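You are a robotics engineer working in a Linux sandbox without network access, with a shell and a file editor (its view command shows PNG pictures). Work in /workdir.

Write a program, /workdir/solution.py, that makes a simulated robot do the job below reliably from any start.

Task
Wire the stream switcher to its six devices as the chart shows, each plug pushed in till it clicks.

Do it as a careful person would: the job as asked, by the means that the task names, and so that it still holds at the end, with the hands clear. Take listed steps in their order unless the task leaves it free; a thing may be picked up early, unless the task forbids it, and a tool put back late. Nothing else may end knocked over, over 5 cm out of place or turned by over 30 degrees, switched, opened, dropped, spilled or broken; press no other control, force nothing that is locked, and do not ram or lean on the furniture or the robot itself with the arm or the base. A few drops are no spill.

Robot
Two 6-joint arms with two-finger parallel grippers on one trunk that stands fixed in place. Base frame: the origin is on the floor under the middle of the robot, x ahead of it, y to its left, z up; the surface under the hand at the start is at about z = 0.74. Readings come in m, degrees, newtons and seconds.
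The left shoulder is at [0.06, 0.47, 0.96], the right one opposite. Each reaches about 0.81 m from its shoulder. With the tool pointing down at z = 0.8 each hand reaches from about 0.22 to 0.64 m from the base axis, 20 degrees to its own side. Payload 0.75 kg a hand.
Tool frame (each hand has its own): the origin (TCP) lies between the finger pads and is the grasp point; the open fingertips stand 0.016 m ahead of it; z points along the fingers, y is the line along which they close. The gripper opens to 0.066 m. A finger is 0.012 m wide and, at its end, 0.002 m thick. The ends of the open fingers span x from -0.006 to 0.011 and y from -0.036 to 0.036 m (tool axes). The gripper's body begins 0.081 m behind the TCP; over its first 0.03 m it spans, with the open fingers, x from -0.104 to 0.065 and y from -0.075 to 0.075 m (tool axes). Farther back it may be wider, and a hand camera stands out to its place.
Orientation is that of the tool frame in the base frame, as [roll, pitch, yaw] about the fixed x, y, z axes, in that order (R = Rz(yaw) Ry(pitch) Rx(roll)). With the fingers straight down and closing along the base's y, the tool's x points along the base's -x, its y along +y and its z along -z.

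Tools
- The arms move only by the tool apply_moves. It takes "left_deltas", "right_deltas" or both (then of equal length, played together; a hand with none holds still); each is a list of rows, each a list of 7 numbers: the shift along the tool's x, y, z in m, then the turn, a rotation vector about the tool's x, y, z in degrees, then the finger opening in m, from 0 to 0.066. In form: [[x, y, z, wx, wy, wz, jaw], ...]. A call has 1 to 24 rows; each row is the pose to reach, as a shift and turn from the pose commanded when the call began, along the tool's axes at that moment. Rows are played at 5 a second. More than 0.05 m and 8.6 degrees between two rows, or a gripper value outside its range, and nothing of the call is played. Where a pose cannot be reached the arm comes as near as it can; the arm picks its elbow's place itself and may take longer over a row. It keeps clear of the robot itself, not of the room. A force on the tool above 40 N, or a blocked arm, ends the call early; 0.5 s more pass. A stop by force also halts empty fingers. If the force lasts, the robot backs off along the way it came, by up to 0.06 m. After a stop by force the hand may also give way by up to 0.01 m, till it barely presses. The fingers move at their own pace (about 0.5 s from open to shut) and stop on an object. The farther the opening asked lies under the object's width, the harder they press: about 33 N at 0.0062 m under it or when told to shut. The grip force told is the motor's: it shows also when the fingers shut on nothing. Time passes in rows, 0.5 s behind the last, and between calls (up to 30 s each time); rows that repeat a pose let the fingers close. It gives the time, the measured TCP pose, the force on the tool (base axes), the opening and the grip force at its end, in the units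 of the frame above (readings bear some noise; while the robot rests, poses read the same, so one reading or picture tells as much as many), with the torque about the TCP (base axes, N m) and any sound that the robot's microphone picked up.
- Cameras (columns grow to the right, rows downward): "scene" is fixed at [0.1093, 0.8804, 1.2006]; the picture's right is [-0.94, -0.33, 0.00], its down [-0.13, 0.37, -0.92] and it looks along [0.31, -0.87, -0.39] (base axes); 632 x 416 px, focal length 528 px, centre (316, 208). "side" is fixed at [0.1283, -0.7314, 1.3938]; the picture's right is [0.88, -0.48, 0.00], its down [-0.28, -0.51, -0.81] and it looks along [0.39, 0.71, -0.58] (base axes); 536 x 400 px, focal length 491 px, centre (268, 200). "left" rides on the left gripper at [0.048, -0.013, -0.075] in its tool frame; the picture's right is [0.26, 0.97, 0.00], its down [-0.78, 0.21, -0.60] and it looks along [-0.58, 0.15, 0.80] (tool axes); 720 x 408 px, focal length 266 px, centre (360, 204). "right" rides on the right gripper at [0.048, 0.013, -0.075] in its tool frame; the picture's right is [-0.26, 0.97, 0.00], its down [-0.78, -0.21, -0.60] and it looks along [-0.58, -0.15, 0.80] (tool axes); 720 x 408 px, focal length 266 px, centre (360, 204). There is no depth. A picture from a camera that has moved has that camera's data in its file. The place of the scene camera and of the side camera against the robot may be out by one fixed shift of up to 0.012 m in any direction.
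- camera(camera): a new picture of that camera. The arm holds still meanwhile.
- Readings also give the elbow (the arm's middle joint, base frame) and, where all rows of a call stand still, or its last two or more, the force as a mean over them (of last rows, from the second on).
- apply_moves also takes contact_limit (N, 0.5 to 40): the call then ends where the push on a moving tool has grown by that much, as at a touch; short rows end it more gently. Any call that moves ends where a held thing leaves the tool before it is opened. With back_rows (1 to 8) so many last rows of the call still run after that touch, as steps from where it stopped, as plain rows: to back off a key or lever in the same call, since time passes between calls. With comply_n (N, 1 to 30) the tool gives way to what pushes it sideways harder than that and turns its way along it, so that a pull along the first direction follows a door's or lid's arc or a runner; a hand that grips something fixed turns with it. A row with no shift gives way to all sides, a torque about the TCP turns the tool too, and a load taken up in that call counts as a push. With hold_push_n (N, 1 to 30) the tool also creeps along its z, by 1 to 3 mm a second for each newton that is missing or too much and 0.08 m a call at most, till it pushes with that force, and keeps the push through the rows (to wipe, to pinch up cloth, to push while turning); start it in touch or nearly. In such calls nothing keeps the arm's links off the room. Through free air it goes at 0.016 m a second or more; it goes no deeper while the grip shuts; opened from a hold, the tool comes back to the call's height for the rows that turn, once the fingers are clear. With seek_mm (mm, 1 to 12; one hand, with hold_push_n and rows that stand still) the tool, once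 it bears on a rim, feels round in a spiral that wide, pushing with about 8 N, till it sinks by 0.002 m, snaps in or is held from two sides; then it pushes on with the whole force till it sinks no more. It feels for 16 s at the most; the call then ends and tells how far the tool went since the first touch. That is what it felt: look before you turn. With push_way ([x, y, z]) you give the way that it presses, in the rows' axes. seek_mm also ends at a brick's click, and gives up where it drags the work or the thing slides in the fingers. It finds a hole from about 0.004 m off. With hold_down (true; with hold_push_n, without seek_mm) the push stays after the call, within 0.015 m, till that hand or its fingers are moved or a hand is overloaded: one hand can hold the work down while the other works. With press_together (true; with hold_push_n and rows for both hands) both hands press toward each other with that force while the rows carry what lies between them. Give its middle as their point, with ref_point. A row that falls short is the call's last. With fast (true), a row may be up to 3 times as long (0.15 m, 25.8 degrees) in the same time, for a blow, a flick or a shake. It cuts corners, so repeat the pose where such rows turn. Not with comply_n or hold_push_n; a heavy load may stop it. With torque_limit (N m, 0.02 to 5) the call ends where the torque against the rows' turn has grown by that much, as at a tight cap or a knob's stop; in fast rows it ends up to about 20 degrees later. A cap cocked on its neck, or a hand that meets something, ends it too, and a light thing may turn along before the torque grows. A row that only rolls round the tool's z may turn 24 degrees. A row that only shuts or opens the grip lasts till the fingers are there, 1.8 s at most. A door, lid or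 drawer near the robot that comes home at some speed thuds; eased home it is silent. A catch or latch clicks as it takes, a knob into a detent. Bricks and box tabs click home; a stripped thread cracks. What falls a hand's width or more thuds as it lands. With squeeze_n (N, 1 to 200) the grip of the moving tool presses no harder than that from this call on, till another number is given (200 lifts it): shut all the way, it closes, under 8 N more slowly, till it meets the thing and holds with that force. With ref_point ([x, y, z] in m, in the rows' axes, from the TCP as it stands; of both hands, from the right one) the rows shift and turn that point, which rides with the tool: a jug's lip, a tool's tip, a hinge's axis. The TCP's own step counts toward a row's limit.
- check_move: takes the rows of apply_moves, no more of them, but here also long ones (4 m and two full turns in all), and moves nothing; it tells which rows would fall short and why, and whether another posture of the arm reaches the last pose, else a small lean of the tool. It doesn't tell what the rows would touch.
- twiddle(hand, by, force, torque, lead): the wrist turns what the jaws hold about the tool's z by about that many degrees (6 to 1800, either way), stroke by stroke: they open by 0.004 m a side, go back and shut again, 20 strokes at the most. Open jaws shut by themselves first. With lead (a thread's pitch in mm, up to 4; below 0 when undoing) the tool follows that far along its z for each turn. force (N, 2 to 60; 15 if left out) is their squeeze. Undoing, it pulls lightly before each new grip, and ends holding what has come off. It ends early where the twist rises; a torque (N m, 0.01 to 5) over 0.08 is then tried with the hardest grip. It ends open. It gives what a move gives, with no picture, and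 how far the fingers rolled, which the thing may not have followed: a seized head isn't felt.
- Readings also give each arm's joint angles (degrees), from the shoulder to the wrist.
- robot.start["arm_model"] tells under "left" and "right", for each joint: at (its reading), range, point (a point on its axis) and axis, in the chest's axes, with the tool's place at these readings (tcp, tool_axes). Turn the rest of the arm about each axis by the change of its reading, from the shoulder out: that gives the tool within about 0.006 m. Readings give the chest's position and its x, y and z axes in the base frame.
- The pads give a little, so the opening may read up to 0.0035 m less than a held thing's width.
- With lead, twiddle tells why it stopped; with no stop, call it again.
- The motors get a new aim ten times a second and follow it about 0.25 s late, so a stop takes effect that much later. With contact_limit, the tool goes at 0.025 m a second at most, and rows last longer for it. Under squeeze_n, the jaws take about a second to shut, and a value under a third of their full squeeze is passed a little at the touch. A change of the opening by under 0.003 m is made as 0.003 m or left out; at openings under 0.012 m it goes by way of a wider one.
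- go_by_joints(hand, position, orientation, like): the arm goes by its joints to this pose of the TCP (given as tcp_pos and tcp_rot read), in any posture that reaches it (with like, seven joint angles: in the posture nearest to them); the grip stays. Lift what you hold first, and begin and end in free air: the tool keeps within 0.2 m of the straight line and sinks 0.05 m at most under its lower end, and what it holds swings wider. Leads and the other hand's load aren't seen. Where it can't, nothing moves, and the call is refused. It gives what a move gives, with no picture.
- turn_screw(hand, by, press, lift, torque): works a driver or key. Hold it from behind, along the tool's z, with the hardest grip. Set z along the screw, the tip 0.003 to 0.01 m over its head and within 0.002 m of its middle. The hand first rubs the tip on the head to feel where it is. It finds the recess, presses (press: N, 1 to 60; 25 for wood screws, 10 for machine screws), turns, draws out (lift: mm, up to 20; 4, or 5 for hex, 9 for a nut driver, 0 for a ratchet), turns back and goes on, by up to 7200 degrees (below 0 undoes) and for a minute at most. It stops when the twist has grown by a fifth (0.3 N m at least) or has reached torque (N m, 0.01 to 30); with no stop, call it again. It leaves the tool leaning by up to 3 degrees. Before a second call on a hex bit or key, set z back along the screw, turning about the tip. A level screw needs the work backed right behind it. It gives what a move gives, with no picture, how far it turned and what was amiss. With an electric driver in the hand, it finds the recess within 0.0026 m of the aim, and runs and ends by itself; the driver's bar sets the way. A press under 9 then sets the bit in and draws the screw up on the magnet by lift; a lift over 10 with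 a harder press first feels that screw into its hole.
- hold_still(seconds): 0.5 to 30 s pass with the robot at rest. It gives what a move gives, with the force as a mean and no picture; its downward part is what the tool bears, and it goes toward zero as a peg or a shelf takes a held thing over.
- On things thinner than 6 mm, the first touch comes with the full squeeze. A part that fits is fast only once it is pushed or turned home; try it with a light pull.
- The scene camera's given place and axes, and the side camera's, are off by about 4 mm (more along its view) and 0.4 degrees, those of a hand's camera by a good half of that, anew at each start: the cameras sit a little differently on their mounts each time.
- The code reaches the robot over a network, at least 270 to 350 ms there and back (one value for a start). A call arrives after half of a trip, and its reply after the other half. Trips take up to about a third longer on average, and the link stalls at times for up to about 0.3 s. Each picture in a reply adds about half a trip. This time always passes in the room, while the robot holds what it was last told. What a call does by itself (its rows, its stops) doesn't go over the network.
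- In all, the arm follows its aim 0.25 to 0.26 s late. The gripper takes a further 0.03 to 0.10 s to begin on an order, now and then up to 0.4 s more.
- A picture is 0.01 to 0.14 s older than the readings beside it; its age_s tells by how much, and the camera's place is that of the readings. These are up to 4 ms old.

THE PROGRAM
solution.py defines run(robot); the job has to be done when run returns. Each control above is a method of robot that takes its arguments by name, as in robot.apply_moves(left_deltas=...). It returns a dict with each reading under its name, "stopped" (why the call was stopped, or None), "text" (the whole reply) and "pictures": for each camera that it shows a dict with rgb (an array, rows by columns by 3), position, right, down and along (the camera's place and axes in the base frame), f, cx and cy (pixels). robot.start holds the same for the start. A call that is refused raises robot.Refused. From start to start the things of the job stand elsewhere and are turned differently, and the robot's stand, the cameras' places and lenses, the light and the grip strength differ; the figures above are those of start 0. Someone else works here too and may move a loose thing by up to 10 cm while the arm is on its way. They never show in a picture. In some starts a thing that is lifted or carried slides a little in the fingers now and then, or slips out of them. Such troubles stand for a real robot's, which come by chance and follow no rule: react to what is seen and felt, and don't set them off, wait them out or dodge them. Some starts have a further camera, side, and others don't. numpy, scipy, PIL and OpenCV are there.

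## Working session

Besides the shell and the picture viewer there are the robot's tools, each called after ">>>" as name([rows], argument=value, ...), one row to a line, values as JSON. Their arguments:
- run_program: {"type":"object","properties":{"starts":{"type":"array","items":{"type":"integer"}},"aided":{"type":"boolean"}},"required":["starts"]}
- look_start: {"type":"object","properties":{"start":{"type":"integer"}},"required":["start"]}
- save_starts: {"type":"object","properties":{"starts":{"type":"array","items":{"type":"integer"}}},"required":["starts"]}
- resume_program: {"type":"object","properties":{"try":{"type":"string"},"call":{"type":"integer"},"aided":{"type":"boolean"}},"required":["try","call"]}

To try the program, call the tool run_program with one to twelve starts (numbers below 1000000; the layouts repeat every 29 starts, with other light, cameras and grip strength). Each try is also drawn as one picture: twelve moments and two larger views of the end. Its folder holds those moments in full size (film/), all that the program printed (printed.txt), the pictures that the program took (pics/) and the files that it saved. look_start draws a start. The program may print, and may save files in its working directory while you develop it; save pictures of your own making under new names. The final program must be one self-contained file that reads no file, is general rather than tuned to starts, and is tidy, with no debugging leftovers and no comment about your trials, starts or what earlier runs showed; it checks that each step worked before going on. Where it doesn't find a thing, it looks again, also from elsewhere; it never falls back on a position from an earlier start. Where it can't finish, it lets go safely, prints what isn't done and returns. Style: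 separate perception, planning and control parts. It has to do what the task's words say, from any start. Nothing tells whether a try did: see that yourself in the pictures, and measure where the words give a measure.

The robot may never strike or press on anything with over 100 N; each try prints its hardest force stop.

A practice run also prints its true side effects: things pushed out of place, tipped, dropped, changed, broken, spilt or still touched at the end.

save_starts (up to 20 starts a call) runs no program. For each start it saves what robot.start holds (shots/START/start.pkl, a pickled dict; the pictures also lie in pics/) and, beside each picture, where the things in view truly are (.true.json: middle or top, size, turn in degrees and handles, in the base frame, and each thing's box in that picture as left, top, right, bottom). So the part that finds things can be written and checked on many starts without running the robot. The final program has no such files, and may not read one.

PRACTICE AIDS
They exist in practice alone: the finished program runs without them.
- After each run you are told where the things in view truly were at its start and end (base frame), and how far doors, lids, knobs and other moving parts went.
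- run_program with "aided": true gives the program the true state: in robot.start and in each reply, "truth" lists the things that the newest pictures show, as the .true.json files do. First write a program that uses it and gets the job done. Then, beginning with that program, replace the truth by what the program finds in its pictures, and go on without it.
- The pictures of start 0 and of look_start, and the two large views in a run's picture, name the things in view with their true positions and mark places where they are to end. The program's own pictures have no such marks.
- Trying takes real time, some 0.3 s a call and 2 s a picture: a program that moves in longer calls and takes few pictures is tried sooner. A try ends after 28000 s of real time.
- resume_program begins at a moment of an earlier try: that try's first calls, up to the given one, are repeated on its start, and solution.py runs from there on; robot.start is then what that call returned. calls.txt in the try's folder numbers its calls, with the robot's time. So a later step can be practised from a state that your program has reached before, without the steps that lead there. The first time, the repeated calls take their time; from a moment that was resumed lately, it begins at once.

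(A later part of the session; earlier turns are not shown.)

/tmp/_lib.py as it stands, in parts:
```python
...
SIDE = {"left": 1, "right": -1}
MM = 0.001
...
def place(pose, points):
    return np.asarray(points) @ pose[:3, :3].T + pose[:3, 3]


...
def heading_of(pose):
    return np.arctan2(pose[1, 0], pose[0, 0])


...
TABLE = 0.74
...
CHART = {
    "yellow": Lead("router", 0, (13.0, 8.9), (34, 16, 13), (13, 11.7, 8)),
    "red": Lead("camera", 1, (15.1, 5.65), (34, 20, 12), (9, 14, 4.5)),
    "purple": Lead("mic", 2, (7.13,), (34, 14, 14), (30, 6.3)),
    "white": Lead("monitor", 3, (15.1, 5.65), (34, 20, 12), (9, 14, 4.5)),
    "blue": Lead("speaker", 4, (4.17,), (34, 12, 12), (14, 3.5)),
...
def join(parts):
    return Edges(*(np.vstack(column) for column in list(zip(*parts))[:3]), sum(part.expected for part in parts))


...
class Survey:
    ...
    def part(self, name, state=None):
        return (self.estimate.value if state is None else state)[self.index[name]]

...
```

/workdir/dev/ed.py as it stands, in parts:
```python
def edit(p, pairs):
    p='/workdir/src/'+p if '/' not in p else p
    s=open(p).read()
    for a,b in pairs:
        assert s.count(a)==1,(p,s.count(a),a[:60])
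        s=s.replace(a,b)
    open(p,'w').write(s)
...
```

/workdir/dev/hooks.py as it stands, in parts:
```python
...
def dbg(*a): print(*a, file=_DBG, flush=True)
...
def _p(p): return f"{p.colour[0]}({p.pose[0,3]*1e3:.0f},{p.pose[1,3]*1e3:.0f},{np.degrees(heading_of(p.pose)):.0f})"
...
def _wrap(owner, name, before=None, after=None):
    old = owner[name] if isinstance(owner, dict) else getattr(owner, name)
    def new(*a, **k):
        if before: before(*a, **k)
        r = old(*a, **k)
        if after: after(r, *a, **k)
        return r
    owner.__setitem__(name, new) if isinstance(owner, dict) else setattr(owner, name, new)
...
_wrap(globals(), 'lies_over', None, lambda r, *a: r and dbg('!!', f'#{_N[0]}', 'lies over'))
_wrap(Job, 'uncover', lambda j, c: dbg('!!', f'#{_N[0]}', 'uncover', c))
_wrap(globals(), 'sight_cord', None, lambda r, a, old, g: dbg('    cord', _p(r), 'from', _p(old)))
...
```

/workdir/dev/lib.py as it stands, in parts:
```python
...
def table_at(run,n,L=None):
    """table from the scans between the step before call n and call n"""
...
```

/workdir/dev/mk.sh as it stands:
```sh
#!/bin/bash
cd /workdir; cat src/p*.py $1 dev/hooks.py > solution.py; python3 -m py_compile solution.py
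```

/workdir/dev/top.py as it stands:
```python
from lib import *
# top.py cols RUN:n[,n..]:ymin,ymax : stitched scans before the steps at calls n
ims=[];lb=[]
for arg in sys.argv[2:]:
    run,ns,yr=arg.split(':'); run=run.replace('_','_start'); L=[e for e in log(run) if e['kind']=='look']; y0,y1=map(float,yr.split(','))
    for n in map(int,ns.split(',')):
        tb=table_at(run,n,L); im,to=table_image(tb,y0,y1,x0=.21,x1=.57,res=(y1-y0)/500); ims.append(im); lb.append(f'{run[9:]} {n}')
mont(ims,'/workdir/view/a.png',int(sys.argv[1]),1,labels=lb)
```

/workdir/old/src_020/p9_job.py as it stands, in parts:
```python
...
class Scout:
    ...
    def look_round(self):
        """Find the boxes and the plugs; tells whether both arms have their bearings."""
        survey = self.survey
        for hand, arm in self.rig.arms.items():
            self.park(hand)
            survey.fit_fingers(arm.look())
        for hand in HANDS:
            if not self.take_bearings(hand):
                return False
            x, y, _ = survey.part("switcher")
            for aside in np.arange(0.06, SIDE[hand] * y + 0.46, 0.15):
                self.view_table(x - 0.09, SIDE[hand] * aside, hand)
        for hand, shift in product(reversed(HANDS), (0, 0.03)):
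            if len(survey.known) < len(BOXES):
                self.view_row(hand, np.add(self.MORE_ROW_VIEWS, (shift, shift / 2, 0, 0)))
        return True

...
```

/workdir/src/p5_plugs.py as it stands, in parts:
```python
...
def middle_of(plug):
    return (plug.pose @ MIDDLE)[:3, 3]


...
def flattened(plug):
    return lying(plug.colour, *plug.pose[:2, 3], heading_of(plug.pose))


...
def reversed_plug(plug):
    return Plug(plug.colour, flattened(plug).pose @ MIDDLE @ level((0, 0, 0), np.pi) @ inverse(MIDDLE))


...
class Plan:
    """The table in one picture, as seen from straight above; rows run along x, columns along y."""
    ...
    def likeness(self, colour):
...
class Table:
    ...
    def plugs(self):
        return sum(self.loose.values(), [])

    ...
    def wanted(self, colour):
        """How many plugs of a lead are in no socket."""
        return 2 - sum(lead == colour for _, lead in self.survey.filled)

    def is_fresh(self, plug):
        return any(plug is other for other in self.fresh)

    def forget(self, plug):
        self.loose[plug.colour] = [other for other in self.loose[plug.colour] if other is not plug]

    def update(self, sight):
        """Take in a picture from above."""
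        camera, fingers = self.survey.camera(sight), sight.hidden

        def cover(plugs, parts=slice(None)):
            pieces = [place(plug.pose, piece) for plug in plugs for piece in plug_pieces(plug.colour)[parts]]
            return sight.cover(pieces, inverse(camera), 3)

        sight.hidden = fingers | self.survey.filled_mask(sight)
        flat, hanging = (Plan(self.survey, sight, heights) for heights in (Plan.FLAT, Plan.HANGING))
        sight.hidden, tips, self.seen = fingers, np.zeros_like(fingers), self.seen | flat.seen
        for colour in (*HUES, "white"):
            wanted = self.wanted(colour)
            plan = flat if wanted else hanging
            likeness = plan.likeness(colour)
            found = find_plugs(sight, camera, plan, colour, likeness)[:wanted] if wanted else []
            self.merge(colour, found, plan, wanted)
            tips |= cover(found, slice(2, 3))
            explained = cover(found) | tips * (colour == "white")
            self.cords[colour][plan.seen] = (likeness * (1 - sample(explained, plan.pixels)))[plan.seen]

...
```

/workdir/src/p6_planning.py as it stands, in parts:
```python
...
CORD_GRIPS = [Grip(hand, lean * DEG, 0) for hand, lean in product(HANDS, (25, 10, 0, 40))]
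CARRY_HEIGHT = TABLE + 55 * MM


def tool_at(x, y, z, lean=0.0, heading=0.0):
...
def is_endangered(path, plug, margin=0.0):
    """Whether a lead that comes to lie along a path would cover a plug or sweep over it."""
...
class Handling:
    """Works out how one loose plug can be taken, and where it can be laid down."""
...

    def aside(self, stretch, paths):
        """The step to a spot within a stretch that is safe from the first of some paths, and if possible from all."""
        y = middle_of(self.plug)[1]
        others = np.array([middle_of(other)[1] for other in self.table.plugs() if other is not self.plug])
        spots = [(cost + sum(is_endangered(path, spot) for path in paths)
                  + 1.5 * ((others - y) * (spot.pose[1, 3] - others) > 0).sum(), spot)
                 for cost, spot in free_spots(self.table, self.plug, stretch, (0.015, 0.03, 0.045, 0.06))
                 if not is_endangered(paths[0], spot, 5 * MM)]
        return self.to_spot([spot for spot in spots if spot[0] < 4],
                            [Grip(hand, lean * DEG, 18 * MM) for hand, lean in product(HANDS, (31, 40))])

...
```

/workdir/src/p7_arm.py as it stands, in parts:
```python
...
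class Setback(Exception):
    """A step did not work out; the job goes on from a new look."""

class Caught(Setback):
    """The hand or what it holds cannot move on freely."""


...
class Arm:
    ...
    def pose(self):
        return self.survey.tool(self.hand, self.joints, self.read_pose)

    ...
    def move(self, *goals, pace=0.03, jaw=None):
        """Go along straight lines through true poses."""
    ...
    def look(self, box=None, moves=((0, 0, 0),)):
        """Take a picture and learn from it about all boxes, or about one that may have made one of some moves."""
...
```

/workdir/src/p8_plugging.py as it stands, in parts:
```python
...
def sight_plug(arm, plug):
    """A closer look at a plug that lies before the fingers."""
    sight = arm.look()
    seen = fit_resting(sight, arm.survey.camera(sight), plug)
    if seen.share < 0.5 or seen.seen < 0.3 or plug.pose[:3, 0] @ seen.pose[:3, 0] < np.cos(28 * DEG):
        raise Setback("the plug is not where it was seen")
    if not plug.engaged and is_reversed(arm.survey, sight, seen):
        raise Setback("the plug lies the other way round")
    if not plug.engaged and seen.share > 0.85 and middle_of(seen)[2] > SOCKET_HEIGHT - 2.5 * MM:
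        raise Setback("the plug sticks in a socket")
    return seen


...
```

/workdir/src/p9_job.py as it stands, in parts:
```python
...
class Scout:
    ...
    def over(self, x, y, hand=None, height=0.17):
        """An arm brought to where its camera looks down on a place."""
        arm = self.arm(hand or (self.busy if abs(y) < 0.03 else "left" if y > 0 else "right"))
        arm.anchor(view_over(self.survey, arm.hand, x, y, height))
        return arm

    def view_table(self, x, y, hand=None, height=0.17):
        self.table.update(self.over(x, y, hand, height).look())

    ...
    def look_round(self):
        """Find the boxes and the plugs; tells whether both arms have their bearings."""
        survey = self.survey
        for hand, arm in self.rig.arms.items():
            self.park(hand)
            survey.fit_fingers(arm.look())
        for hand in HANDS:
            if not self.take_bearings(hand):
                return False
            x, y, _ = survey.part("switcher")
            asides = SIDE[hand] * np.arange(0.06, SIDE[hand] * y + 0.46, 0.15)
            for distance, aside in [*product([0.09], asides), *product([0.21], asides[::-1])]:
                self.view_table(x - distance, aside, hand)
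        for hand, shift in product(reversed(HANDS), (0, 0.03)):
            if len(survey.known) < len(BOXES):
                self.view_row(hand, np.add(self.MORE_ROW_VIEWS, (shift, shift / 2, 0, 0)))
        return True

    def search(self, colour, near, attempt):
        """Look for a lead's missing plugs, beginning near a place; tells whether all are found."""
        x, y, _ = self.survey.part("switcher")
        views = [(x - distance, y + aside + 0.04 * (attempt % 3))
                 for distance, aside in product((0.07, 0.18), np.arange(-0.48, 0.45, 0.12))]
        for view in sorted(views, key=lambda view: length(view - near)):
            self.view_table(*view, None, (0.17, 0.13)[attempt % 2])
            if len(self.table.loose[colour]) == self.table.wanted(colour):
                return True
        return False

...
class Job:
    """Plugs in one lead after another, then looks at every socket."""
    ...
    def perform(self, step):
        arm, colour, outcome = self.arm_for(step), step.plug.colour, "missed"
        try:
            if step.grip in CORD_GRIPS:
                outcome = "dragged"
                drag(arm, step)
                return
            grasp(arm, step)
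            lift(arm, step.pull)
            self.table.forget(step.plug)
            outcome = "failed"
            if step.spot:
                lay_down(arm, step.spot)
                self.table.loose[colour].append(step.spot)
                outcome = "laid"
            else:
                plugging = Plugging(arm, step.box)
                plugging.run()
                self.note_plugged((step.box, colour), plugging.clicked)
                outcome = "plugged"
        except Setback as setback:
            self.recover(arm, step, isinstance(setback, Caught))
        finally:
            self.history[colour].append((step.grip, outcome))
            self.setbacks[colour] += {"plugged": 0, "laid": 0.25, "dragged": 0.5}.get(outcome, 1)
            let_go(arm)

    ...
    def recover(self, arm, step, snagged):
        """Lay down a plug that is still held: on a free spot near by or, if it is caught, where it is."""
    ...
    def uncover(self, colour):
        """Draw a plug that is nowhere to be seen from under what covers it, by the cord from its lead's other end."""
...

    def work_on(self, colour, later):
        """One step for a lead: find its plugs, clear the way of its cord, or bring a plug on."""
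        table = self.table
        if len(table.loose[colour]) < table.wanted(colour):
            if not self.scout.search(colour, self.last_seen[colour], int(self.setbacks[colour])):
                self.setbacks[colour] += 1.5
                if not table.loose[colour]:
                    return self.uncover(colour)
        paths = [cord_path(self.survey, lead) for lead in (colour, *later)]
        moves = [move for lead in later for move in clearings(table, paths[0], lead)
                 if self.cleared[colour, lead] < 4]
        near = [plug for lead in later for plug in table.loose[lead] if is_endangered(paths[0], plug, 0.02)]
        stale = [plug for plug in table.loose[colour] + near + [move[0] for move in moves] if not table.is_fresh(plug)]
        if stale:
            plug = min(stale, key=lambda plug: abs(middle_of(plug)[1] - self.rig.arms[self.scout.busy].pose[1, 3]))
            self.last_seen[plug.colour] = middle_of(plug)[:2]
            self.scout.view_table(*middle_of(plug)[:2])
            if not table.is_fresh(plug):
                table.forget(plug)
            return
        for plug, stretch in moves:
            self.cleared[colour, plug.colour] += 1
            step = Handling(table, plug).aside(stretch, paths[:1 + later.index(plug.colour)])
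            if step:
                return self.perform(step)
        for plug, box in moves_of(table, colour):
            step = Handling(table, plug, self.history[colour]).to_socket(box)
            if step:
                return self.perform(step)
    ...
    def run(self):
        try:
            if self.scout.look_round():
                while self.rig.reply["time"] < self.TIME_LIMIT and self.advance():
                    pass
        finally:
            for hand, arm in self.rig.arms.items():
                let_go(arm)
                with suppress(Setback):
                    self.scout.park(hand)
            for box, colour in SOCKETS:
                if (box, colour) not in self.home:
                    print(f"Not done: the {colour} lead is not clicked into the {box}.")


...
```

```bash
cd /workdir && for r in runs/020_start{36,43,44,45,46,47,48,49,50,51}; do echo "--- $r"; grep -E '^== |^!!|pop' $r/dbg.txt | sed -E 's/ z7[0-9]+ s[0-9.]+//; s/lean[0-9]+ back[0-9]+ gap[0-9]+ pull//; s/^  #([0-9]+).*pop.*/POP\1/; s/== #//' | cut -c1-70 | tr '\n' ';'; echo; done
```

```text
--- runs/020_start36
!! #63 no aside r(467,-82,34);63 spot r(507,-138,34) r 0 r(510,-168,0);84 spot r(466,-82,34) r 0 r(510,-127,0);104 monitor w(498,-25,21) r 0 ;148 switcher w(461,7,60) r 0 ;190 spot y(461,138,-6) l 0 y(507,157,0);210 spot p(427,267,17) l 0 p(430,-20,0);231 switcher p(433,-27,-28) r 30 ;!! #292 search purple True;292 mic p(367,254,79) l 0 ;351 switcher y(510,169,40) l 0 ;390 router y(478,222,35) l 0 ;428 spot r(512,-124,8) r 0 r(452,39,0);451 switcher r(539,-163,26) r 0 ;512 camera r(454,41,-11) l 0 ;559 spot g(444,-343,-22) r 0 g(523,-332,0);577 switcher b(492,-397,-25) r 0 ;619 speaker b(451,-419,-66) r 0 ;660 switcher g(481,-266,-8) r 0 ;!! #669 something is in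 the fingers' way;!! #677 search green True;677 drag g(453,-234,-42) r 0 g(406,-151,-30);690 switcher g(477,-191,-24) r 0 ;732 power g(481,-284,-23) r 0 ;
--- runs/020_start43
69 spot r(442,-96,-30) r 0 r(500,-135,0);!! #96 search white True;96 spot g(443,-265,-7) r 0 g(521,-302,0);117 monitor w(491,-29,15) r 0 ;170 switcher w(463,40,60) r 0 ;215 spot y(524,102,5) l 0 y(491,77,0);233 spot p(489,280,-10) l 0 p(415,-13,0);251 switcher p(416,-19,-28) r 0 ;312 mic p(411,234,60) l 0 ;364 switcher y(532,78,15) l 0 ;410 router y(522,174,18) l 0 ;!! #425 the plug or its socket cannot be made out;434 router y(476,319,48) l 0 ;482 spot r(501,-144,-9) r 0 r(450,37,0);501 switcher r(459,-194,-32) r 0 ;550 camera r(455,53,29) l 0 ;!! #597 no aside g(457,-355,-16);597 speaker b(388,-451,-14) r 0 ;!! #634 no aside g(457,-354,-16);634 switcher b(480,-373,-14) r 0 ;692 drag g(382,-324,-19) r 0 g(314,-306,-7);708 switcher g(475,-297,-21) r 0 ;749 drag g(374,-306,-50) r 0 g(329,-306,0);765 power g(392,-326,-47) r 0 ;
--- runs/020_start44
61 spot b(412,-350,-29) r 0 b(508,-291,0);83 switcher g(469,-158,-25) r 0 ;128 power g(434,-222,-36) r 0 ;185 spot r(413,20,59) r 0 r(498,-37,0);206 monitor w(467,85,10) r 0 ;257 switcher w(437,100,64) r 0 ;308 spot y(464,208,-2) l 0 y(488,181,0);326 switcher p(481,333,-13) l 0 ;380 mic p(468,369,59) l 0 ;436 switcher y(489,181,-0) l 0 ;479 router y(468,285,21) l 0 ;519 spot r(479,-26,34) r 0 r(447,34,0);542 camera r(456,46,36) l 0 ;!! #588 search red True;588 switcher r(483,-19,-38) l 0 ;639 switcher b(427,-273,149) r 0 ;!! #641 the plug lies the other way round;645 switcher b(427,-273,148) r 0 ;!! #647 the plug lies the other way round;651 spot b(429,-273,148) r 0 b(455,-237,-20);!! #653 the plug lies the other way round;657 switcher b(428,-273,148) r 0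 ;!! #659 the plug lies the other way round;663 switcher b(427,-273,148) r 0 ;!! #665 the plug lies the other way round;669 spot b(428,-273,148) r 0 b(455,-237,-20);!! #671 the plug lies the other way round;675 drag b(386,-250,-24) r 0 b(316,-250,0);689 speaker b(467,-291,10) r 0 ;727 spot b(440,-206,27) r 0 b(456,-194,-20);745 switcher b(471,-180,23) r 0 ;
--- runs/020_start45
59 spot r(479,-7,-16) r 9 r(511,-38,0);81 spot g(518,-191,-1) r 0 g(509,-241,0);106 spot w(478,105,1) l 0 w(396,-33,0);131 monitor w(401,-42,-30) r 0 ;173 switcher w(438,112,65) l 0 ;241 spot y(503,246,33) l 0 y(519,254,0);259 switcher p(416,362,14) l 0 ;307 mic p(385,371,79) l 0 ;355 switcher y(511,265,29) l 0 ;396 router y(465,305,30) l 0 ;434 camera r(498,-50,-21) l 0 ;!! #476 search red True;476 switcher r(469,-26,-72) l 0 ;526 spot g(507,-251,-10) r 0 g(509,-224,0);544 speaker b(523,-304,32) r 0 ;582 switcher b(495,-236,3) r 0 ;621 switcher g(517,-126,5) r 0 ;659 power g(521,-226,-17) r 0 ;
--- runs/020_start46
66 spot r(433,26,11) l 0 r(503,-32,0);93 spot r(482,-28,-12) r 0 r(503,-34,0);122 spot g(439,-135,-28) r 0 g(508,-122,0);144 spot w(500,104,10) l 0 w(402,-27,0);170 drag w(364,-12,-25) l 0 w(319,-12,0);192 spot r(476,-34,-19) r 0 r(517,-28,0);215 monitor w(383,-49,-55) r 0 ;263 switcher w(455,114,63) l 0 ;312 spot y(519,229,12) l 0 y(506,186,0);333 switcher p(435,367,-9) l 0 ;379 mic p(428,378,72) l 0 ;430 switcher y(509,186,0) l 0 ;470 router y(505,298,15) l 0 ;508 camera r(509,-33,-13) l 0 ;!! #558 search red True;558 switcher r(465,-27,-73) l 0 ;611 spot g(411,-202,-32) r 0 g(507,-205,0);630 speaker b(441,-314,1) r 0 ;671 switcher b(468,-214,16) r 0 ;718 switcher g(511,-129,-22) r 0 ;762 power g(507,-206,-16) r 0 ;
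--- runs/020_start47
60 spot r(482,0,3) l 0 r(512,-20,0);92 spot g(509,-145,-4) r 0 g(513,-116,0);114 spot w(443,81,-23) l 0 w(412,-42,0);139 monitor w(418,-49,-32) r 0 ;185 switcher w(456,122,64) l 0 ;235 spot y(452,214,41) l 0 y(506,186,0);253 switcher p(437,330,-9) l 0 ;308 mic p(438,370,64) l 0 ;358 switcher y(505,191,15) l 0 ;397 router y(423,289,39) l 0 ;435 camera r(513,-23,-3) l 0 ;472 switcher r(465,-21,-78) l 0 ;536 speaker b(511,-324,-6) r 0 ;577 switcher b(519,-254,-13) r 8 ;615 switcher g(513,-118,0) r 0 ;654 power g(504,-218,-13) r 0 ;
--- runs/020_start48
64 spot r(444,6,33) r 0 r(529,-23,0);85 spot g(494,-145,17) r 0 g(514,-114,0);105 monitor w(486,69,34) r 0 ;153 switcher w(447,118,67) l 0 ;197 spot y(445,195,-21) l 0 y(509,189,0);217 switcher p(481,338,-28) l 0 ;261 mic p(487,368,57) l 0 ;312 switcher y(509,191,1) l 0 ;351 router y(490,280,20) l 0 ;393 spot r(477,-57,65) r 0 r(454,42,0);415 camera r(457,60,46) l 0 ;!! #470 search red True;470 switcher r(457,228,62) l 12 ;513 speaker b(380,-316,-15) r 0 ;555 spot b(437,-170,39) r 0 b(464,-196,-20);573 switcher b(476,-180,21) r 0 ;611 switcher g(515,-113,25) r 0 ;651 power g(519,-219,-15) r 0 ;
--- runs/020_start49
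61 spot b(393,-375,-33) r 0 b(484,-338,0);79 switcher g(389,-152,9) r 0 ;123 power g(417,-240,-12) r 0 ;177 spot r(381,-14,21) r 0 r(475,-73,0);197 monitor w(426,43,22) r 0 ;264 switcher w(382,71,66) r 0 ;312 spot y(445,170,29) l 0 y(454,137,0);330 switcher p(439,329,-16) l 0 ;376 mic p(414,308,62) l 0 ;423 switcher y(457,141,14) l 0 ;463 router y(409,230,29) l 0 ;501 spot r(474,-76,-5) r 0 r(419,64,0);!! #529 search red True;529 drag r(401,-124,21) r 0 r(306,-124,0);544 camera r(440,53,38) l 0 ;594 switcher r(386,-77,-72) l 0 ;642 speaker b(450,-339,-24) r 0 ;!! #657 the plug or its socket cannot be made out;665 speaker b(460,-322,-34) r 0 ;705 switcher b(470,-310,-8) r 20 ;756 switcher w(496,-28,7) r 0 ;
--- runs/020_start50
60 spot r(444,-41,12) r 0 r(461,-71,0);84 monitor w(419,66,25) r 0 ;!! #137 search white True;137 switcher w(378,68,69) r 0 ;187 spot y(467,155,5) l 0 y(455,137,0);205 switcher p(413,312,27) l 0 ;249 mic p(367,322,73) l 0 ;302 switcher y(455,140,2) l 0 ;346 router y(459,226,9) l 0 ;387 spot r(460,-72,0) r 0 r(360,-2,0);405 camera r(404,-25,10) l 0 ;450 switcher r(440,-92,-74) l 0 ;506 spot g(464,-307,10) r 0 g(488,-360,0);524 switcher b(431,-357,30) r 0 ;566 spot g(499,-330,-25) r 0 g(474,-351,0);584 speaker b(401,-377,-71) r 0 ;625 power g(475,-358,-27) r 0 ;662 switcher g(505,-232,18) r 0 ;
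--- runs/020_start51
65 spot r(432,-81,20) r 0 r(515,-129,0);83 monitor w(502,-8,6) r 0 ;130 switcher w(472,8,60) r 0 ;179 spot y(479,105,-29) l 0 y(513,77,0);197 spot p(443,221,2) l 0 p(435,-22,0);215 switcher p(438,-25,-25) r 0 ;266 mic p(414,242,68) l 0 ;320 switcher y(533,81,-3) l 0 ;360 router y(518,173,7) l 0 ;406 spot r(516,-131,-6) r 0 r(457,43,0);!! #435 search red True;435 camera r(450,59,51) l 0 ;!! #479 search red True;479 spot r(490,-139,-75) r 0 r(437,46,0);498 switcher r(438,21,-45) l 0 ;541 spot b(440,-427,-0) r 0 b(463,-394,0);559 speaker b(463,-393,5) r 0 ;598 switcher b(490,-314,14) r 0 ;635 switcher g(502,-216,-0) r 0 ;676 power g(492,-286,-5) r 0 ;
```

```bash
cd /workdir && sed -n '/== #393/,/== #470/p' runs/020_start48/dbg.txt | grep -v '^    push\|^    sight' | cut -c1-150 | head -70; cd dev; python3 top.py 3 020_48:105,153,197,393,415,470:-0.25,0.45
```

```text
== #393 spot r(477,-57,65) z746 s1.00 r lean31 back18 gap7 pull0 r(454,42,0)
  #394 t566 ra [461.1 -97.3 815.2] F[1.0, 2.0, 3.6] w34.1  
  look 395 {'swi': 0.98, 'mon': 0.98}  
  #396 t568 ra [463.9 -85.  777.9] F[-6.0, -5.0, 3.1] w34.1  
  look 397 {'swi': 0.96, 'mon': 0.96}  
  #398 t570 ra [468.2 -75.4 761.3] F[-5.9, -5.4, 5.2] w34.1  
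  #399 t571 ra [469.6 -73.2 762.2] F[-1.7, -1.5, 2.3] w19.0  
  look 400 {'swi': 1.0, 'mon': 0.95}  
    grasped [-8.2 -0.6 24. ][ 179.9  -32.5 -179.2] s1.00 b0.34 sd0.3 from [-5.2  0.8 22.6][-179.4  -31.9 -179.8]
  #401 t574 ra [469.8 -73.  786.5] F[6.7, 5.5, -4.7] w19.0  
  look 402 {'swi': 1.0, 'mon': 0.96}  held [-8.4 -0.6 23.9][ 179.7  -32.3 -179.2] s0.95 b0.08
  #403 t578 ra [432.8  42.8 811.5] F[-7.8, -15.8, 0.6] w19.0  
  look 404 {'swi': 1.0, 'mic': 1.0, 'spe': 1.0, 'pow': 0.94}  held [-8.1 -0.4 24.1][ 180.   -32.6 -179.5] s0.92 b0.02
  #405 t580 ra [435.8  42.2 775.7] F[-8.0, -15.0, 3.3] w19.0  
  #406 t581 ra [435.7  42.  764.2] F[-7.9, -15.1, 3.9] w19.0  
  #407 t583 ra [436.   42.7 763.4] F[3.9, 8.3, -1.9] w30.9  
  #408 t584 ra [414.1  43.4 785.2] F[9.2, 16.6, -5.1] w30.9  
  #409 t586 ra [415.5  43.4 884.5] F[-1.2, -1.6, -5.3] w66.0  
  map r(505,-96,20) r(454,42,0) b(379,-316,-19) b(399,-245,-16) g(516,-114,23) g(515,-212,19) | red bg
  #410 t588 rg [ 299.4 -328.8  975.7] F[5.7, 4.6, 1.8] w66.0  
  #411 t591 lg [384.4  46.8 899.9] F[-8.8, 11.9, -1.2] w66.0  
  look 412 {'swi': 1.0, 'mic': 1.0}  
  map r(457,61,45)* r(505,-96,20) b(379,-316,-19) b(399,-245,-16) g(516,-114,23) g(515,-212,19) | red bg
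  #413 t594 lg [299.1 328.8 974.9] F[6.6, -4.8, 1.2] w66.0  
  #414 t596 rg [ 430.1 -106.8  900.1] F[-9.9, -10.5, -0.9] w66.0  
  look 415 {'swi': 1.0, 'mon': 0.97}  
  map r(486,-67,-17)* r(457,60,46)* b(399,-246,-16)* b(379,-317,-17)* g(515,-113,24)* g(515,-212,19) | red bg
== #415 camera r(457,60,46) z746 s1.00 l lean25 back18 gap7 pull0 
  #416 t600 rg [ 298.8 -328.3  975.1] F[6.3, 4.4, 1.3] w66.0  
  #417 t602 lg [393.2  53.1 899.4] F[-9.8, 12.1, -0.7] w66.0  
  #418 t604 la [430.2  34.1 814.7] F[-9.7, 16.3, 2.0] w34.1  
  look 419 {'swi': 1.0, 'cam': 1.0, 'mic': 1.0}  
  #420 t607 la [437.4  41.7 778.3] F[1.5, -2.8, 3.2] w34.1  
  look 421 {'swi': 1.0, 'cam': 1.0, 'mic': 1.0}  
  #422 t609 la [441.3  47.9 758. ] F[-8.5, 11.5, 6.2] w33.5  
  #423 t610 la [443.4  46.9 758. ] F[1.9, -3.2, -4.2] w34.1  
  #424 t611 la [443.1  49.2 758. ] F[11.1, -15.8, -6.1] w34.1  
  #425 t612 la [443.5  46.8 760.1] F[1.2, -1.1, -4.6] w34.1  
  #426 t614 la [444.   44.4 762.9] F[0.8, -1.2, -3.9] w19.0  
  look 427 {'swi': 1.0, 'cam': 1.0, 'mic': 1.0}  
    grasped [-13.3   0.2  24.7][ 179.2  -25.2 -178.8] s1.00 b0.96 sd0.4 from [-11.3   2.   25.1][-179.5  -26.3  179.7]
  #428 t616 la [441.7  45.3 783.6] F[0.4, 1.1, -4.3] w19.0  
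  look 429 {'swi': 1.0, 'mic': 1.0}  held [-13.3   0.2  24.8][ 179.3  -25.5 -178.9] s0.92 b0.95
  #430 t621 la [496.6 327.8 812.3] F[7.1, -4.5, -4.3] w19.0  
  look 431 {'swi': 0.96, 'cam': 1.0, 'mic': 0.99}  held [-13.5   0.3  24.6][ 179.3  -25.3 -178.9] s0.97 b0.83
  #432 t623 la [505.2 339.1 797.5] F[-7.4, 1.1, 3.1] w19.0  
  look 433 {'cam': 1.0} [561.8 331.5   0.2] held [-13.5   0.3  24.6][ 179.4  -25.2 -179.1] s0.93 b0.94
  #434 t626 la [527.1 328.1 779.9] F[-8.6, 1.4, 2.0] w19.0  
  look 435 {'cam': 0.94} [561.9 331.5   0.2] held [-13.3   0.2  24.7][ 179.5  -25.2 -179.2] s0.95 b1.29
  #436 t629 la [526.8 330.2 779.6] F[-8.2, 1.4, 3.0] w19.0  
   lined h0.0 [-3.5 -0.9 -0.1][-0.2  0.1 -0.1]
  #437 t631 la [531.8 330.  779.7] F[-9.0, 0.9, 2.6] w19.0  
  look 438 {'cam': 1.0} [562.  331.7   0.3] held [-13.3   0.2  24.7][ 179.2  -25.2 -178.9] s0.84 b1.27 eng
  #439 t633 la [532.9 331.9 778.6] F[-8.0, 1.5, 3.5] w19.0  
  #440 t634 lh [533.  331.8 778.6] F[-8.3, 1.2, 3.4] w19.0  
  look 441 {'cam': 1.0} [562.  331.3   0.4] held [-13.3   0.2  24.7][ 179.2  -25.2 -178.9] s0.95 b1.13 eng
  #442 t636 la [533.2 331.7 778.7] F[-9.5, 0.9, 2.5] w19.0  
  #443 t638 la [533.4 331.6 778.6] F[-9.8, 0.1, 4.2] w19.0  
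  #444 t639 la [534.3 331.4 778.8] F[-10.9, 1.9, 2.1] w19.0  
  #445 t640 lh [534.6 331.3 778.8] F[-10.9, 1.5, 2.3] w19.0  
  #446 t642 lh [534.7 331.3 778.8] F[-10.6, 2.0, 2.0] w19.0  
  look 447 {'cam': 1.0} [561.8 331.5   0.5] held [-13.3   0.2  24.7][ 179.2  -25.2 -178.9] s0.84 b1.04 eng
   entered True [ 4.3  0.6 -0.9][ 0.1  0.1 -0.1] u[0. 0.]
  #448 t644 la [535.  331.4 778.5] F[-12.7, 1.6, 5.5] w19.0  
  #449 t645 la [535.2 331.3 778.5] F[-8.0, 0.1, 4.1] w19.0  
  #450 t647 la [535.4 331.2 778.5] F[-12.9, 1.5, 3.4] w19.0  
  #451 t648 la [536.3 330.8 778.5] F[-11.5, 0.3, 1.3] w19.0  
  #452 t650 la [536.5 330.8 778.5] F[-15.2, 1.6, 2.3] w19.0  
  #453 t651 la [537.1 330.8 778.7] F[-16.6, 2.1, 2.1] w19.0  
  #454 t652 la [537.4 330.7 778.3] F[-20.7, 2.4, 1.2] w19.0  
```

View /workdir/view/a.png

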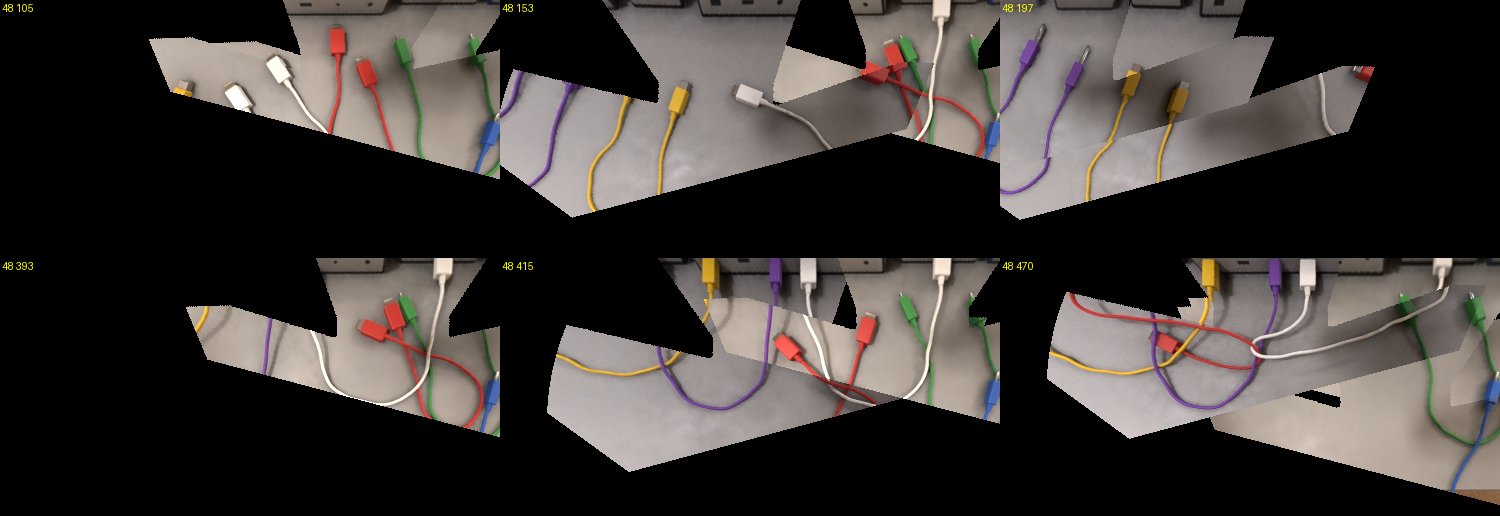

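```bash
cd /workdir && python3 - <<'E'
import sys; sys.path.insert(0,'dev')
from ed import *
open('src/p5_plugs.py','a').write('''

def underpasses(cords, others):
    """The places (x) at which plans show one lead to end on both sides of another."""
    count, labels, sizes, _ = cv2.connectedComponentsWithStats(np.uint8(cords > 0.5))
    distances = [Plan.CELL * cv2.distanceTransform(np.uint8(labels != label), cv2.DIST_L2, 3)
                 for label in range(1, count) if sizes[label, cv2.CC_STAT_AREA] > 30]
    places = []
    for first, second in combinations(distances, 2):
        gap = (first + second).min()
        bridge = (first + second < gap + MM) & (np.minimum(first, second) > gap / 4)
        if gap < 0.018 and bridge.any() and others[bridge].mean() > 0.4:
            places.append(Plan.CORNER[0] + Plan.CELL * np.nonzero(bridge)[0].mean())
    return places


def hook_in(plan, colours):
    """Two leads if each is seen to pass once under the other, first the one that is on top nearer the plugs."""
    first, second = (plan.likeness(colour) for colour in colours)
    places = underpasses(first, second), underpasses(second, first)
    if len(places[0]) == len(places[1]) == 1 and abs(places[0][0] - places[1][0]) > 0.02:
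        return colours if places[0] < places[1] else colours[::-1]
    return None
''')
edit('p5_plugs.py',[('''    def update(self, sight):
        """Take in a picture from above."""''','''    def turn_round(self, plug):
        """Note that a close look has shown a plug to lie the other way round."""
        self.forget(plug)
        self.fresh.append(reversed_plug(plug)._replace(share=1, seen=1))
        self.loose[plug.colour].append(self.fresh[-1])

    def middle(self, colour):
        """Where (y) a lead's loose plugs lie."""
        return np.mean([middle_of(plug)[1] for plug in self.loose[colour]])

    def update(self, sight):
        """Take in a picture from above."""''')])
edit('p6_planning.py',[('''    def aside(self, stretch, paths):''','''    def aside(self, stretch, paths=()):'''),
('''                 if not is_endangered(paths[0], spot, 5 * MM)]''','''                 if not (paths and is_endangered(paths[0], spot, 5 * MM))]''')])
open('src/p6_planning.py','a').write('''

def hop(table, row, way):
    """The step that brings the second of four plugs in a row between the last two, or that makes room for this."""
    _, hopper, hurdle, last = (way * middle_of(plug)[1] for plug in row)
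    if last - hurdle > 2 * PLUG_ROOM:
        plug, stretch = row[1], (hurdle + PLUG_ROOM, last - PLUG_ROOM)
    elif last - hopper > 3 * PLUG_ROOM + 0.01:
        plug, stretch = row[2], (hopper + PLUG_ROOM, last - 2 * PLUG_ROOM - 0.01)
    else:
        plug, stretch = row[1], (last - 4.5 * PLUG_ROOM, last - 4 * PLUG_ROOM)
    return Handling(table, plug).aside(way * np.array(stretch))
''')
edit('p6_planning.py',[('CARRY_HEIGHT = TABLE + 55 * MM\n','CARRY_HEIGHT = TABLE + 55 * MM\nPLUG_ROOM = 27 * MM\n')])
edit('p7_arm.py',[('''class Caught(Setback):''','''class Reversed(Setback):
    """A plug's cord is where its tip was thought to be."""


class Caught(Setback):''')])
edit('p8_plugging.py',[('raise Setback("the plug lies the other way round")','raise Reversed("the plug lies the other way round")')])
edit('p9_job.py',[('''            asides = SIDE[hand] * np.arange(0.06, SIDE[hand] * y + 0.46, 0.15)
            for distance, aside in [*product([0.09], asides), *product([0.21], asides[::-1])]:
                self.view_table(x - distance, aside, hand)
''','''            for aside in np.arange(0.06, SIDE[hand] * y + 0.46, 0.15):
                self.view_table(x - 0.09, SIDE[hand] * aside, hand)
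'''),
('''    def search(self, colour, near, attempt):''','''    def find_hooks(self):
        """The pairs of leads, lying side by side, whose loops are hooked into one another."""
        table, hooks = self.table, []
        leads = sorted((colour for colour in CHART if table.loose[colour]), key=table.middle)
        for pair in zip(leads, leads[1:]):
            inner = min(product(*(table.loose[colour] for colour in pair)),
                        key=lambda plugs: abs(middle_of(plugs[0])[1] - middle_of(plugs[1])[1]))
            x, y, _ = np.mean([place(flattened(plug).pose, (-0.15, 0, 0)) for plug in inner], 0)
            hooks.append(hook_in(Plan(self.survey, self.over(x, y).look(), Plan.FLAT), pair))
        return [hook for hook in hooks if hook]

    def search(self, colour, near, attempt):'''),
('''        except Setback as setback:
            self.recover(arm, step, isinstance(setback, Caught))
''','''        except Reversed:
            self.table.turn_round(step.plug)
        except Setback as setback:
            self.recover(arm, step, isinstance(setback, Caught))
'''),
('''    def work_on(self, colour, later):
        """One step for a lead: find its plugs, clear the way of its cord, or bring a plug on."""
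        table = self.table
        if len(table.loose[colour]) < table.wanted(colour):
            if not self.scout.search(colour, self.last_seen[colour], int(self.setbacks[colour])):
                self.setbacks[colour] += 1.5
                if not table.loose[colour]:
                    return self.uncover(colour)
''','''    def find(self, colour):
        """Search for a lead's plugs if one is missing; tells whether all are known."""
        found = (len(self.table.loose[colour]) >= self.table.wanted(colour)
                 or self.scout.search(colour, self.last_seen[colour], int(self.setbacks[colour])))
        self.setbacks[colour] += 1.5 * (not found)
        return found

    def refresh(self, plugs):
        """Look again at the nearest of some plugs that may have moved; tells whether there was any."""
        stale = [plug for plug in plugs if not self.table.is_fresh(plug)]
        if stale:
            plug = min(stale, key=lambda plug: abs(middle_of(plug)[1] - self.rig.arms[self.scout.busy].pose[1, 3]))
            self.last_seen[plug.colour] = middle_of(plug)[:2]
            self.scout.view_table(*middle_of(plug)[:2])
            if not self.table.is_fresh(plug):
                self.table.forget(plug)
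        return bool(stale)

    def unhook(self, upper, lower):
        """Part two hooked leads: the upper one's inner plug hops over the lower one's, and then that one over it."""
        table, hopped = self.table, False
        way = np.sign(table.middle(lower) - table.middle(upper))
        for _ in range(24):
            if not (self.find(upper) and self.find(lower)):
                return
            row = sorted(table.loose[upper] + table.loose[lower], key=lambda plug: way * middle_of(plug)[1])
            if self.refresh(row):
                continue
            mixed = row[1].colour == lower
            if (row[0].colour, row[3].colour) != (upper, lower) or hopped and not mixed:
                return
            hopped, step = mixed, hop(table, row, way)
            if not step:
                return
            self.perform(step)

    def work_on(self, colour, later):
        """One step for a lead: find its plugs, clear the way of its cord, or bring a plug on."""
        table = self.table
        if not self.find(colour) and not table.loose[colour]:
            return self.uncover(colour)
'''),
('''        stale = [plug for plug in table.loose[colour] + near + [move[0] for move in moves] if not table.is_fresh(plug)]
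        if stale:
            plug = min(stale, key=lambda plug: abs(middle_of(plug)[1] - self.rig.arms[self.scout.busy].pose[1, 3]))
            self.last_seen[plug.colour] = middle_of(plug)[:2]
            self.scout.view_table(*middle_of(plug)[:2])
            if not table.is_fresh(plug):
                table.forget(plug)
            return
''','''        if self.refresh(table.loose[colour] + near + [move[0] for move in moves]):
            return
'''),
('''            if self.scout.look_round():
''','''            if self.scout.look_round():
                with suppress(Setback):
                    for hook in self.scout.find_hooks():
                        self.unhook(*hook)
''')])
edit('/workdir/dev/hooks.py',[('''_wrap(Job, 'uncover',''','''_wrap(Scout, 'find_hooks', None, lambda r, s: dbg('!!', f'#{_N[0]}', 'hooks', r))
_wrap(globals(), 'underpasses', None, lambda r, *a: dbg('    under', np.round(r, 3)))
_wrap(globals(), 'hop', lambda t, row, way: dbg('  map', ' '.join(_p(p) for p in row), '| hop', way))
_wrap(Job, 'unhook', None, lambda r, j, a, b: dbg('!!', f'#{_N[0]}', 'unhooked', ' '.join(_p(p) for p in j.table.loose[a] + j.table.loose[b])))
Job.TIME_LIMIT = 2000
_wrap(Job, 'uncover',''')])
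E
cd dev && cat > t44.py <<'E'
from lib import *
# simulate the unhooking moves on the start maps
for k,up,lo in ((0,'purple','yellow'),(8,'yellow','white'),(12,'green','red'),(14,'white','red'),(15,'red','green'),(23,'green','red'),(25,'yellow','white')):
    run=f'021_start{k}'; n=int(re.findall(r'== #(\d+)',open(f'/workdir/runs/{run}/dbg.txt').read())[-1])
    tb=table_at(run,n); S=tb.survey
    P=lambda p:f"{p.colour[0]}({p.pose[0,3]*1e3:.0f},{middle_of(p)[1]*1e3:.0f},{np.degrees(heading_of(p.pose)):.0f})"
    print('==',k,{hook_in(Plan(S,s,Plan.FLAT),(lo,up)) for s in tb.sights}, S.part('switcher').round(3))
    way=np.sign(tb.middle(lo)-tb.middle(up)); hopped=False
    for _ in range(8):
        row=sorted(tb.loose[up]+tb.loose[lo],key=lambda p:way*middle_of(p)[1]); mixed=row[1].colour==lo
        print('  ',*map(P,row))
        if hopped and not mixed: break
        hopped=mixed; st=hop(tb,row,way)
        if not st: print('   none'); break
        tb.forget(st.plug); tb.loose[st.plug.colour].append(st.spot); tb.cords[st.plug.colour][int((st.plug.pose[0,3]-.12-Plan.CORNER[0])/Plan.CELL):]*=0.0
E
python3 t44.py
```

```text
== 0 {None, ('purple', 'yellow')} [ 0.553  0.03  -0.022]
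   p(474,435,15) p(493,367,15) y(503,324,-1) y(500,254,-2)
   p(474,435,15) y(503,324,-1) p(498,289,0) y(500,254,-2)
   p(474,435,15) y(500,362,0) p(498,289,0) y(500,254,-2)
   p(474,435,15) y(500,362,0) p(509,318,0) y(500,254,-2)
   none
== 8 {None, ('yellow', 'white')} [ 0.558  0.038 -0.006]
   y(497,287,0) y(497,217,1) w(504,165,-29) w(465,94,-26)
   y(497,287,0) w(504,165,-29) y(516,121,0) w(465,94,-26)
   y(497,287,0) w(520,202,0) y(516,121,0) w(465,94,-26)
   y(497,287,0) w(520,202,0) y(515,158,0) w(465,94,-26)
   y(497,287,0) y(515,158,0) w(520,121,0) w(465,94,-26)
== 12 {None, ('green', 'red')} [ 0.548  0.042 -0.   ]
   g(431,-190,-26) g(464,-148,-29) r(429,-44,12) r(435,30,13)
   g(431,-190,-26) r(429,-44,12) g(508,-17,0) r(435,30,13)
   g(431,-190,-26) r(509,-78,0) g(508,-17,0) r(435,30,13)
   g(431,-190,-26) r(509,-78,0) g(508,-34,0) r(435,30,13)
   g(431,-190,-26) g(508,-34,0) r(509,3,0) r(435,30,13)
== 14 {None, ('white', 'red')} [ 0.536 -0.068  0.038]
   w(464,40,-4) w(456,-22,-3) r(442,-87,-29) r(417,-146,-32)
   w(464,40,-4) r(442,-87,-29) w(498,-114,0) r(417,-146,-32)
   w(464,40,-4) r(495,-38,0) w(498,-114,0) r(417,-146,-32)
   w(464,40,-4) r(495,-38,0) w(497,-82,0) r(417,-146,-32)
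   w(464,40,-4) w(497,-82,0) r(498,-119,0) r(417,-146,-32)
== 15 {None, ('red', 'green')} [0.521 0.043 0.01 ]
   r(432,28,30) r(451,-48,21) g(468,-150,-26) g(429,-207,-25)
   r(432,28,30) g(468,-150,-26) r(527,-177,0) g(429,-207,-25)
   r(432,28,30) g(483,-99,0) r(527,-177,0) g(429,-207,-25)
   r(432,28,30) g(483,-99,0) r(512,-143,0) g(429,-207,-25)
   r(432,28,30) r(512,-143,0) g(512,-180,0) g(429,-207,-25)
== 23 {None, ('green', 'red')} [0.495 0.035 0.05 ]
   g(431,-193,-8) g(431,-125,-8) r(408,-64,17) r(390,-2,18)
   g(431,-193,-8) r(408,-64,17) g(472,-37,0) r(390,-2,18)
   g(431,-193,-8) r(461,-110,0) g(472,-37,0) r(390,-2,18)
   g(431,-193,-8) r(461,-110,0) g(459,-66,0) r(390,-2,18)
   g(431,-193,-8) g(459,-66,0) r(457,-29,0) r(390,-2,18)
== 25 {None, ('yellow', 'white')} [0.541 0.143 0.069]
   y(428,361,23) y(457,299,20) w(467,249,-1) w(469,180,-4)
   y(428,361,23) w(467,249,-1) y(506,214,0) w(469,180,-4)
   y(428,361,23) w(494,288,0) y(506,214,0) w(469,180,-4)
   y(428,361,23) w(494,288,0) y(489,244,0) w(469,180,-4)
   y(428,361,23) y(489,244,0) w(510,207,0) w(469,180,-4)
```

```bash
cd /workdir && dev/mk.sh && cp -r src old/src_022
```

```text
(no output)
```

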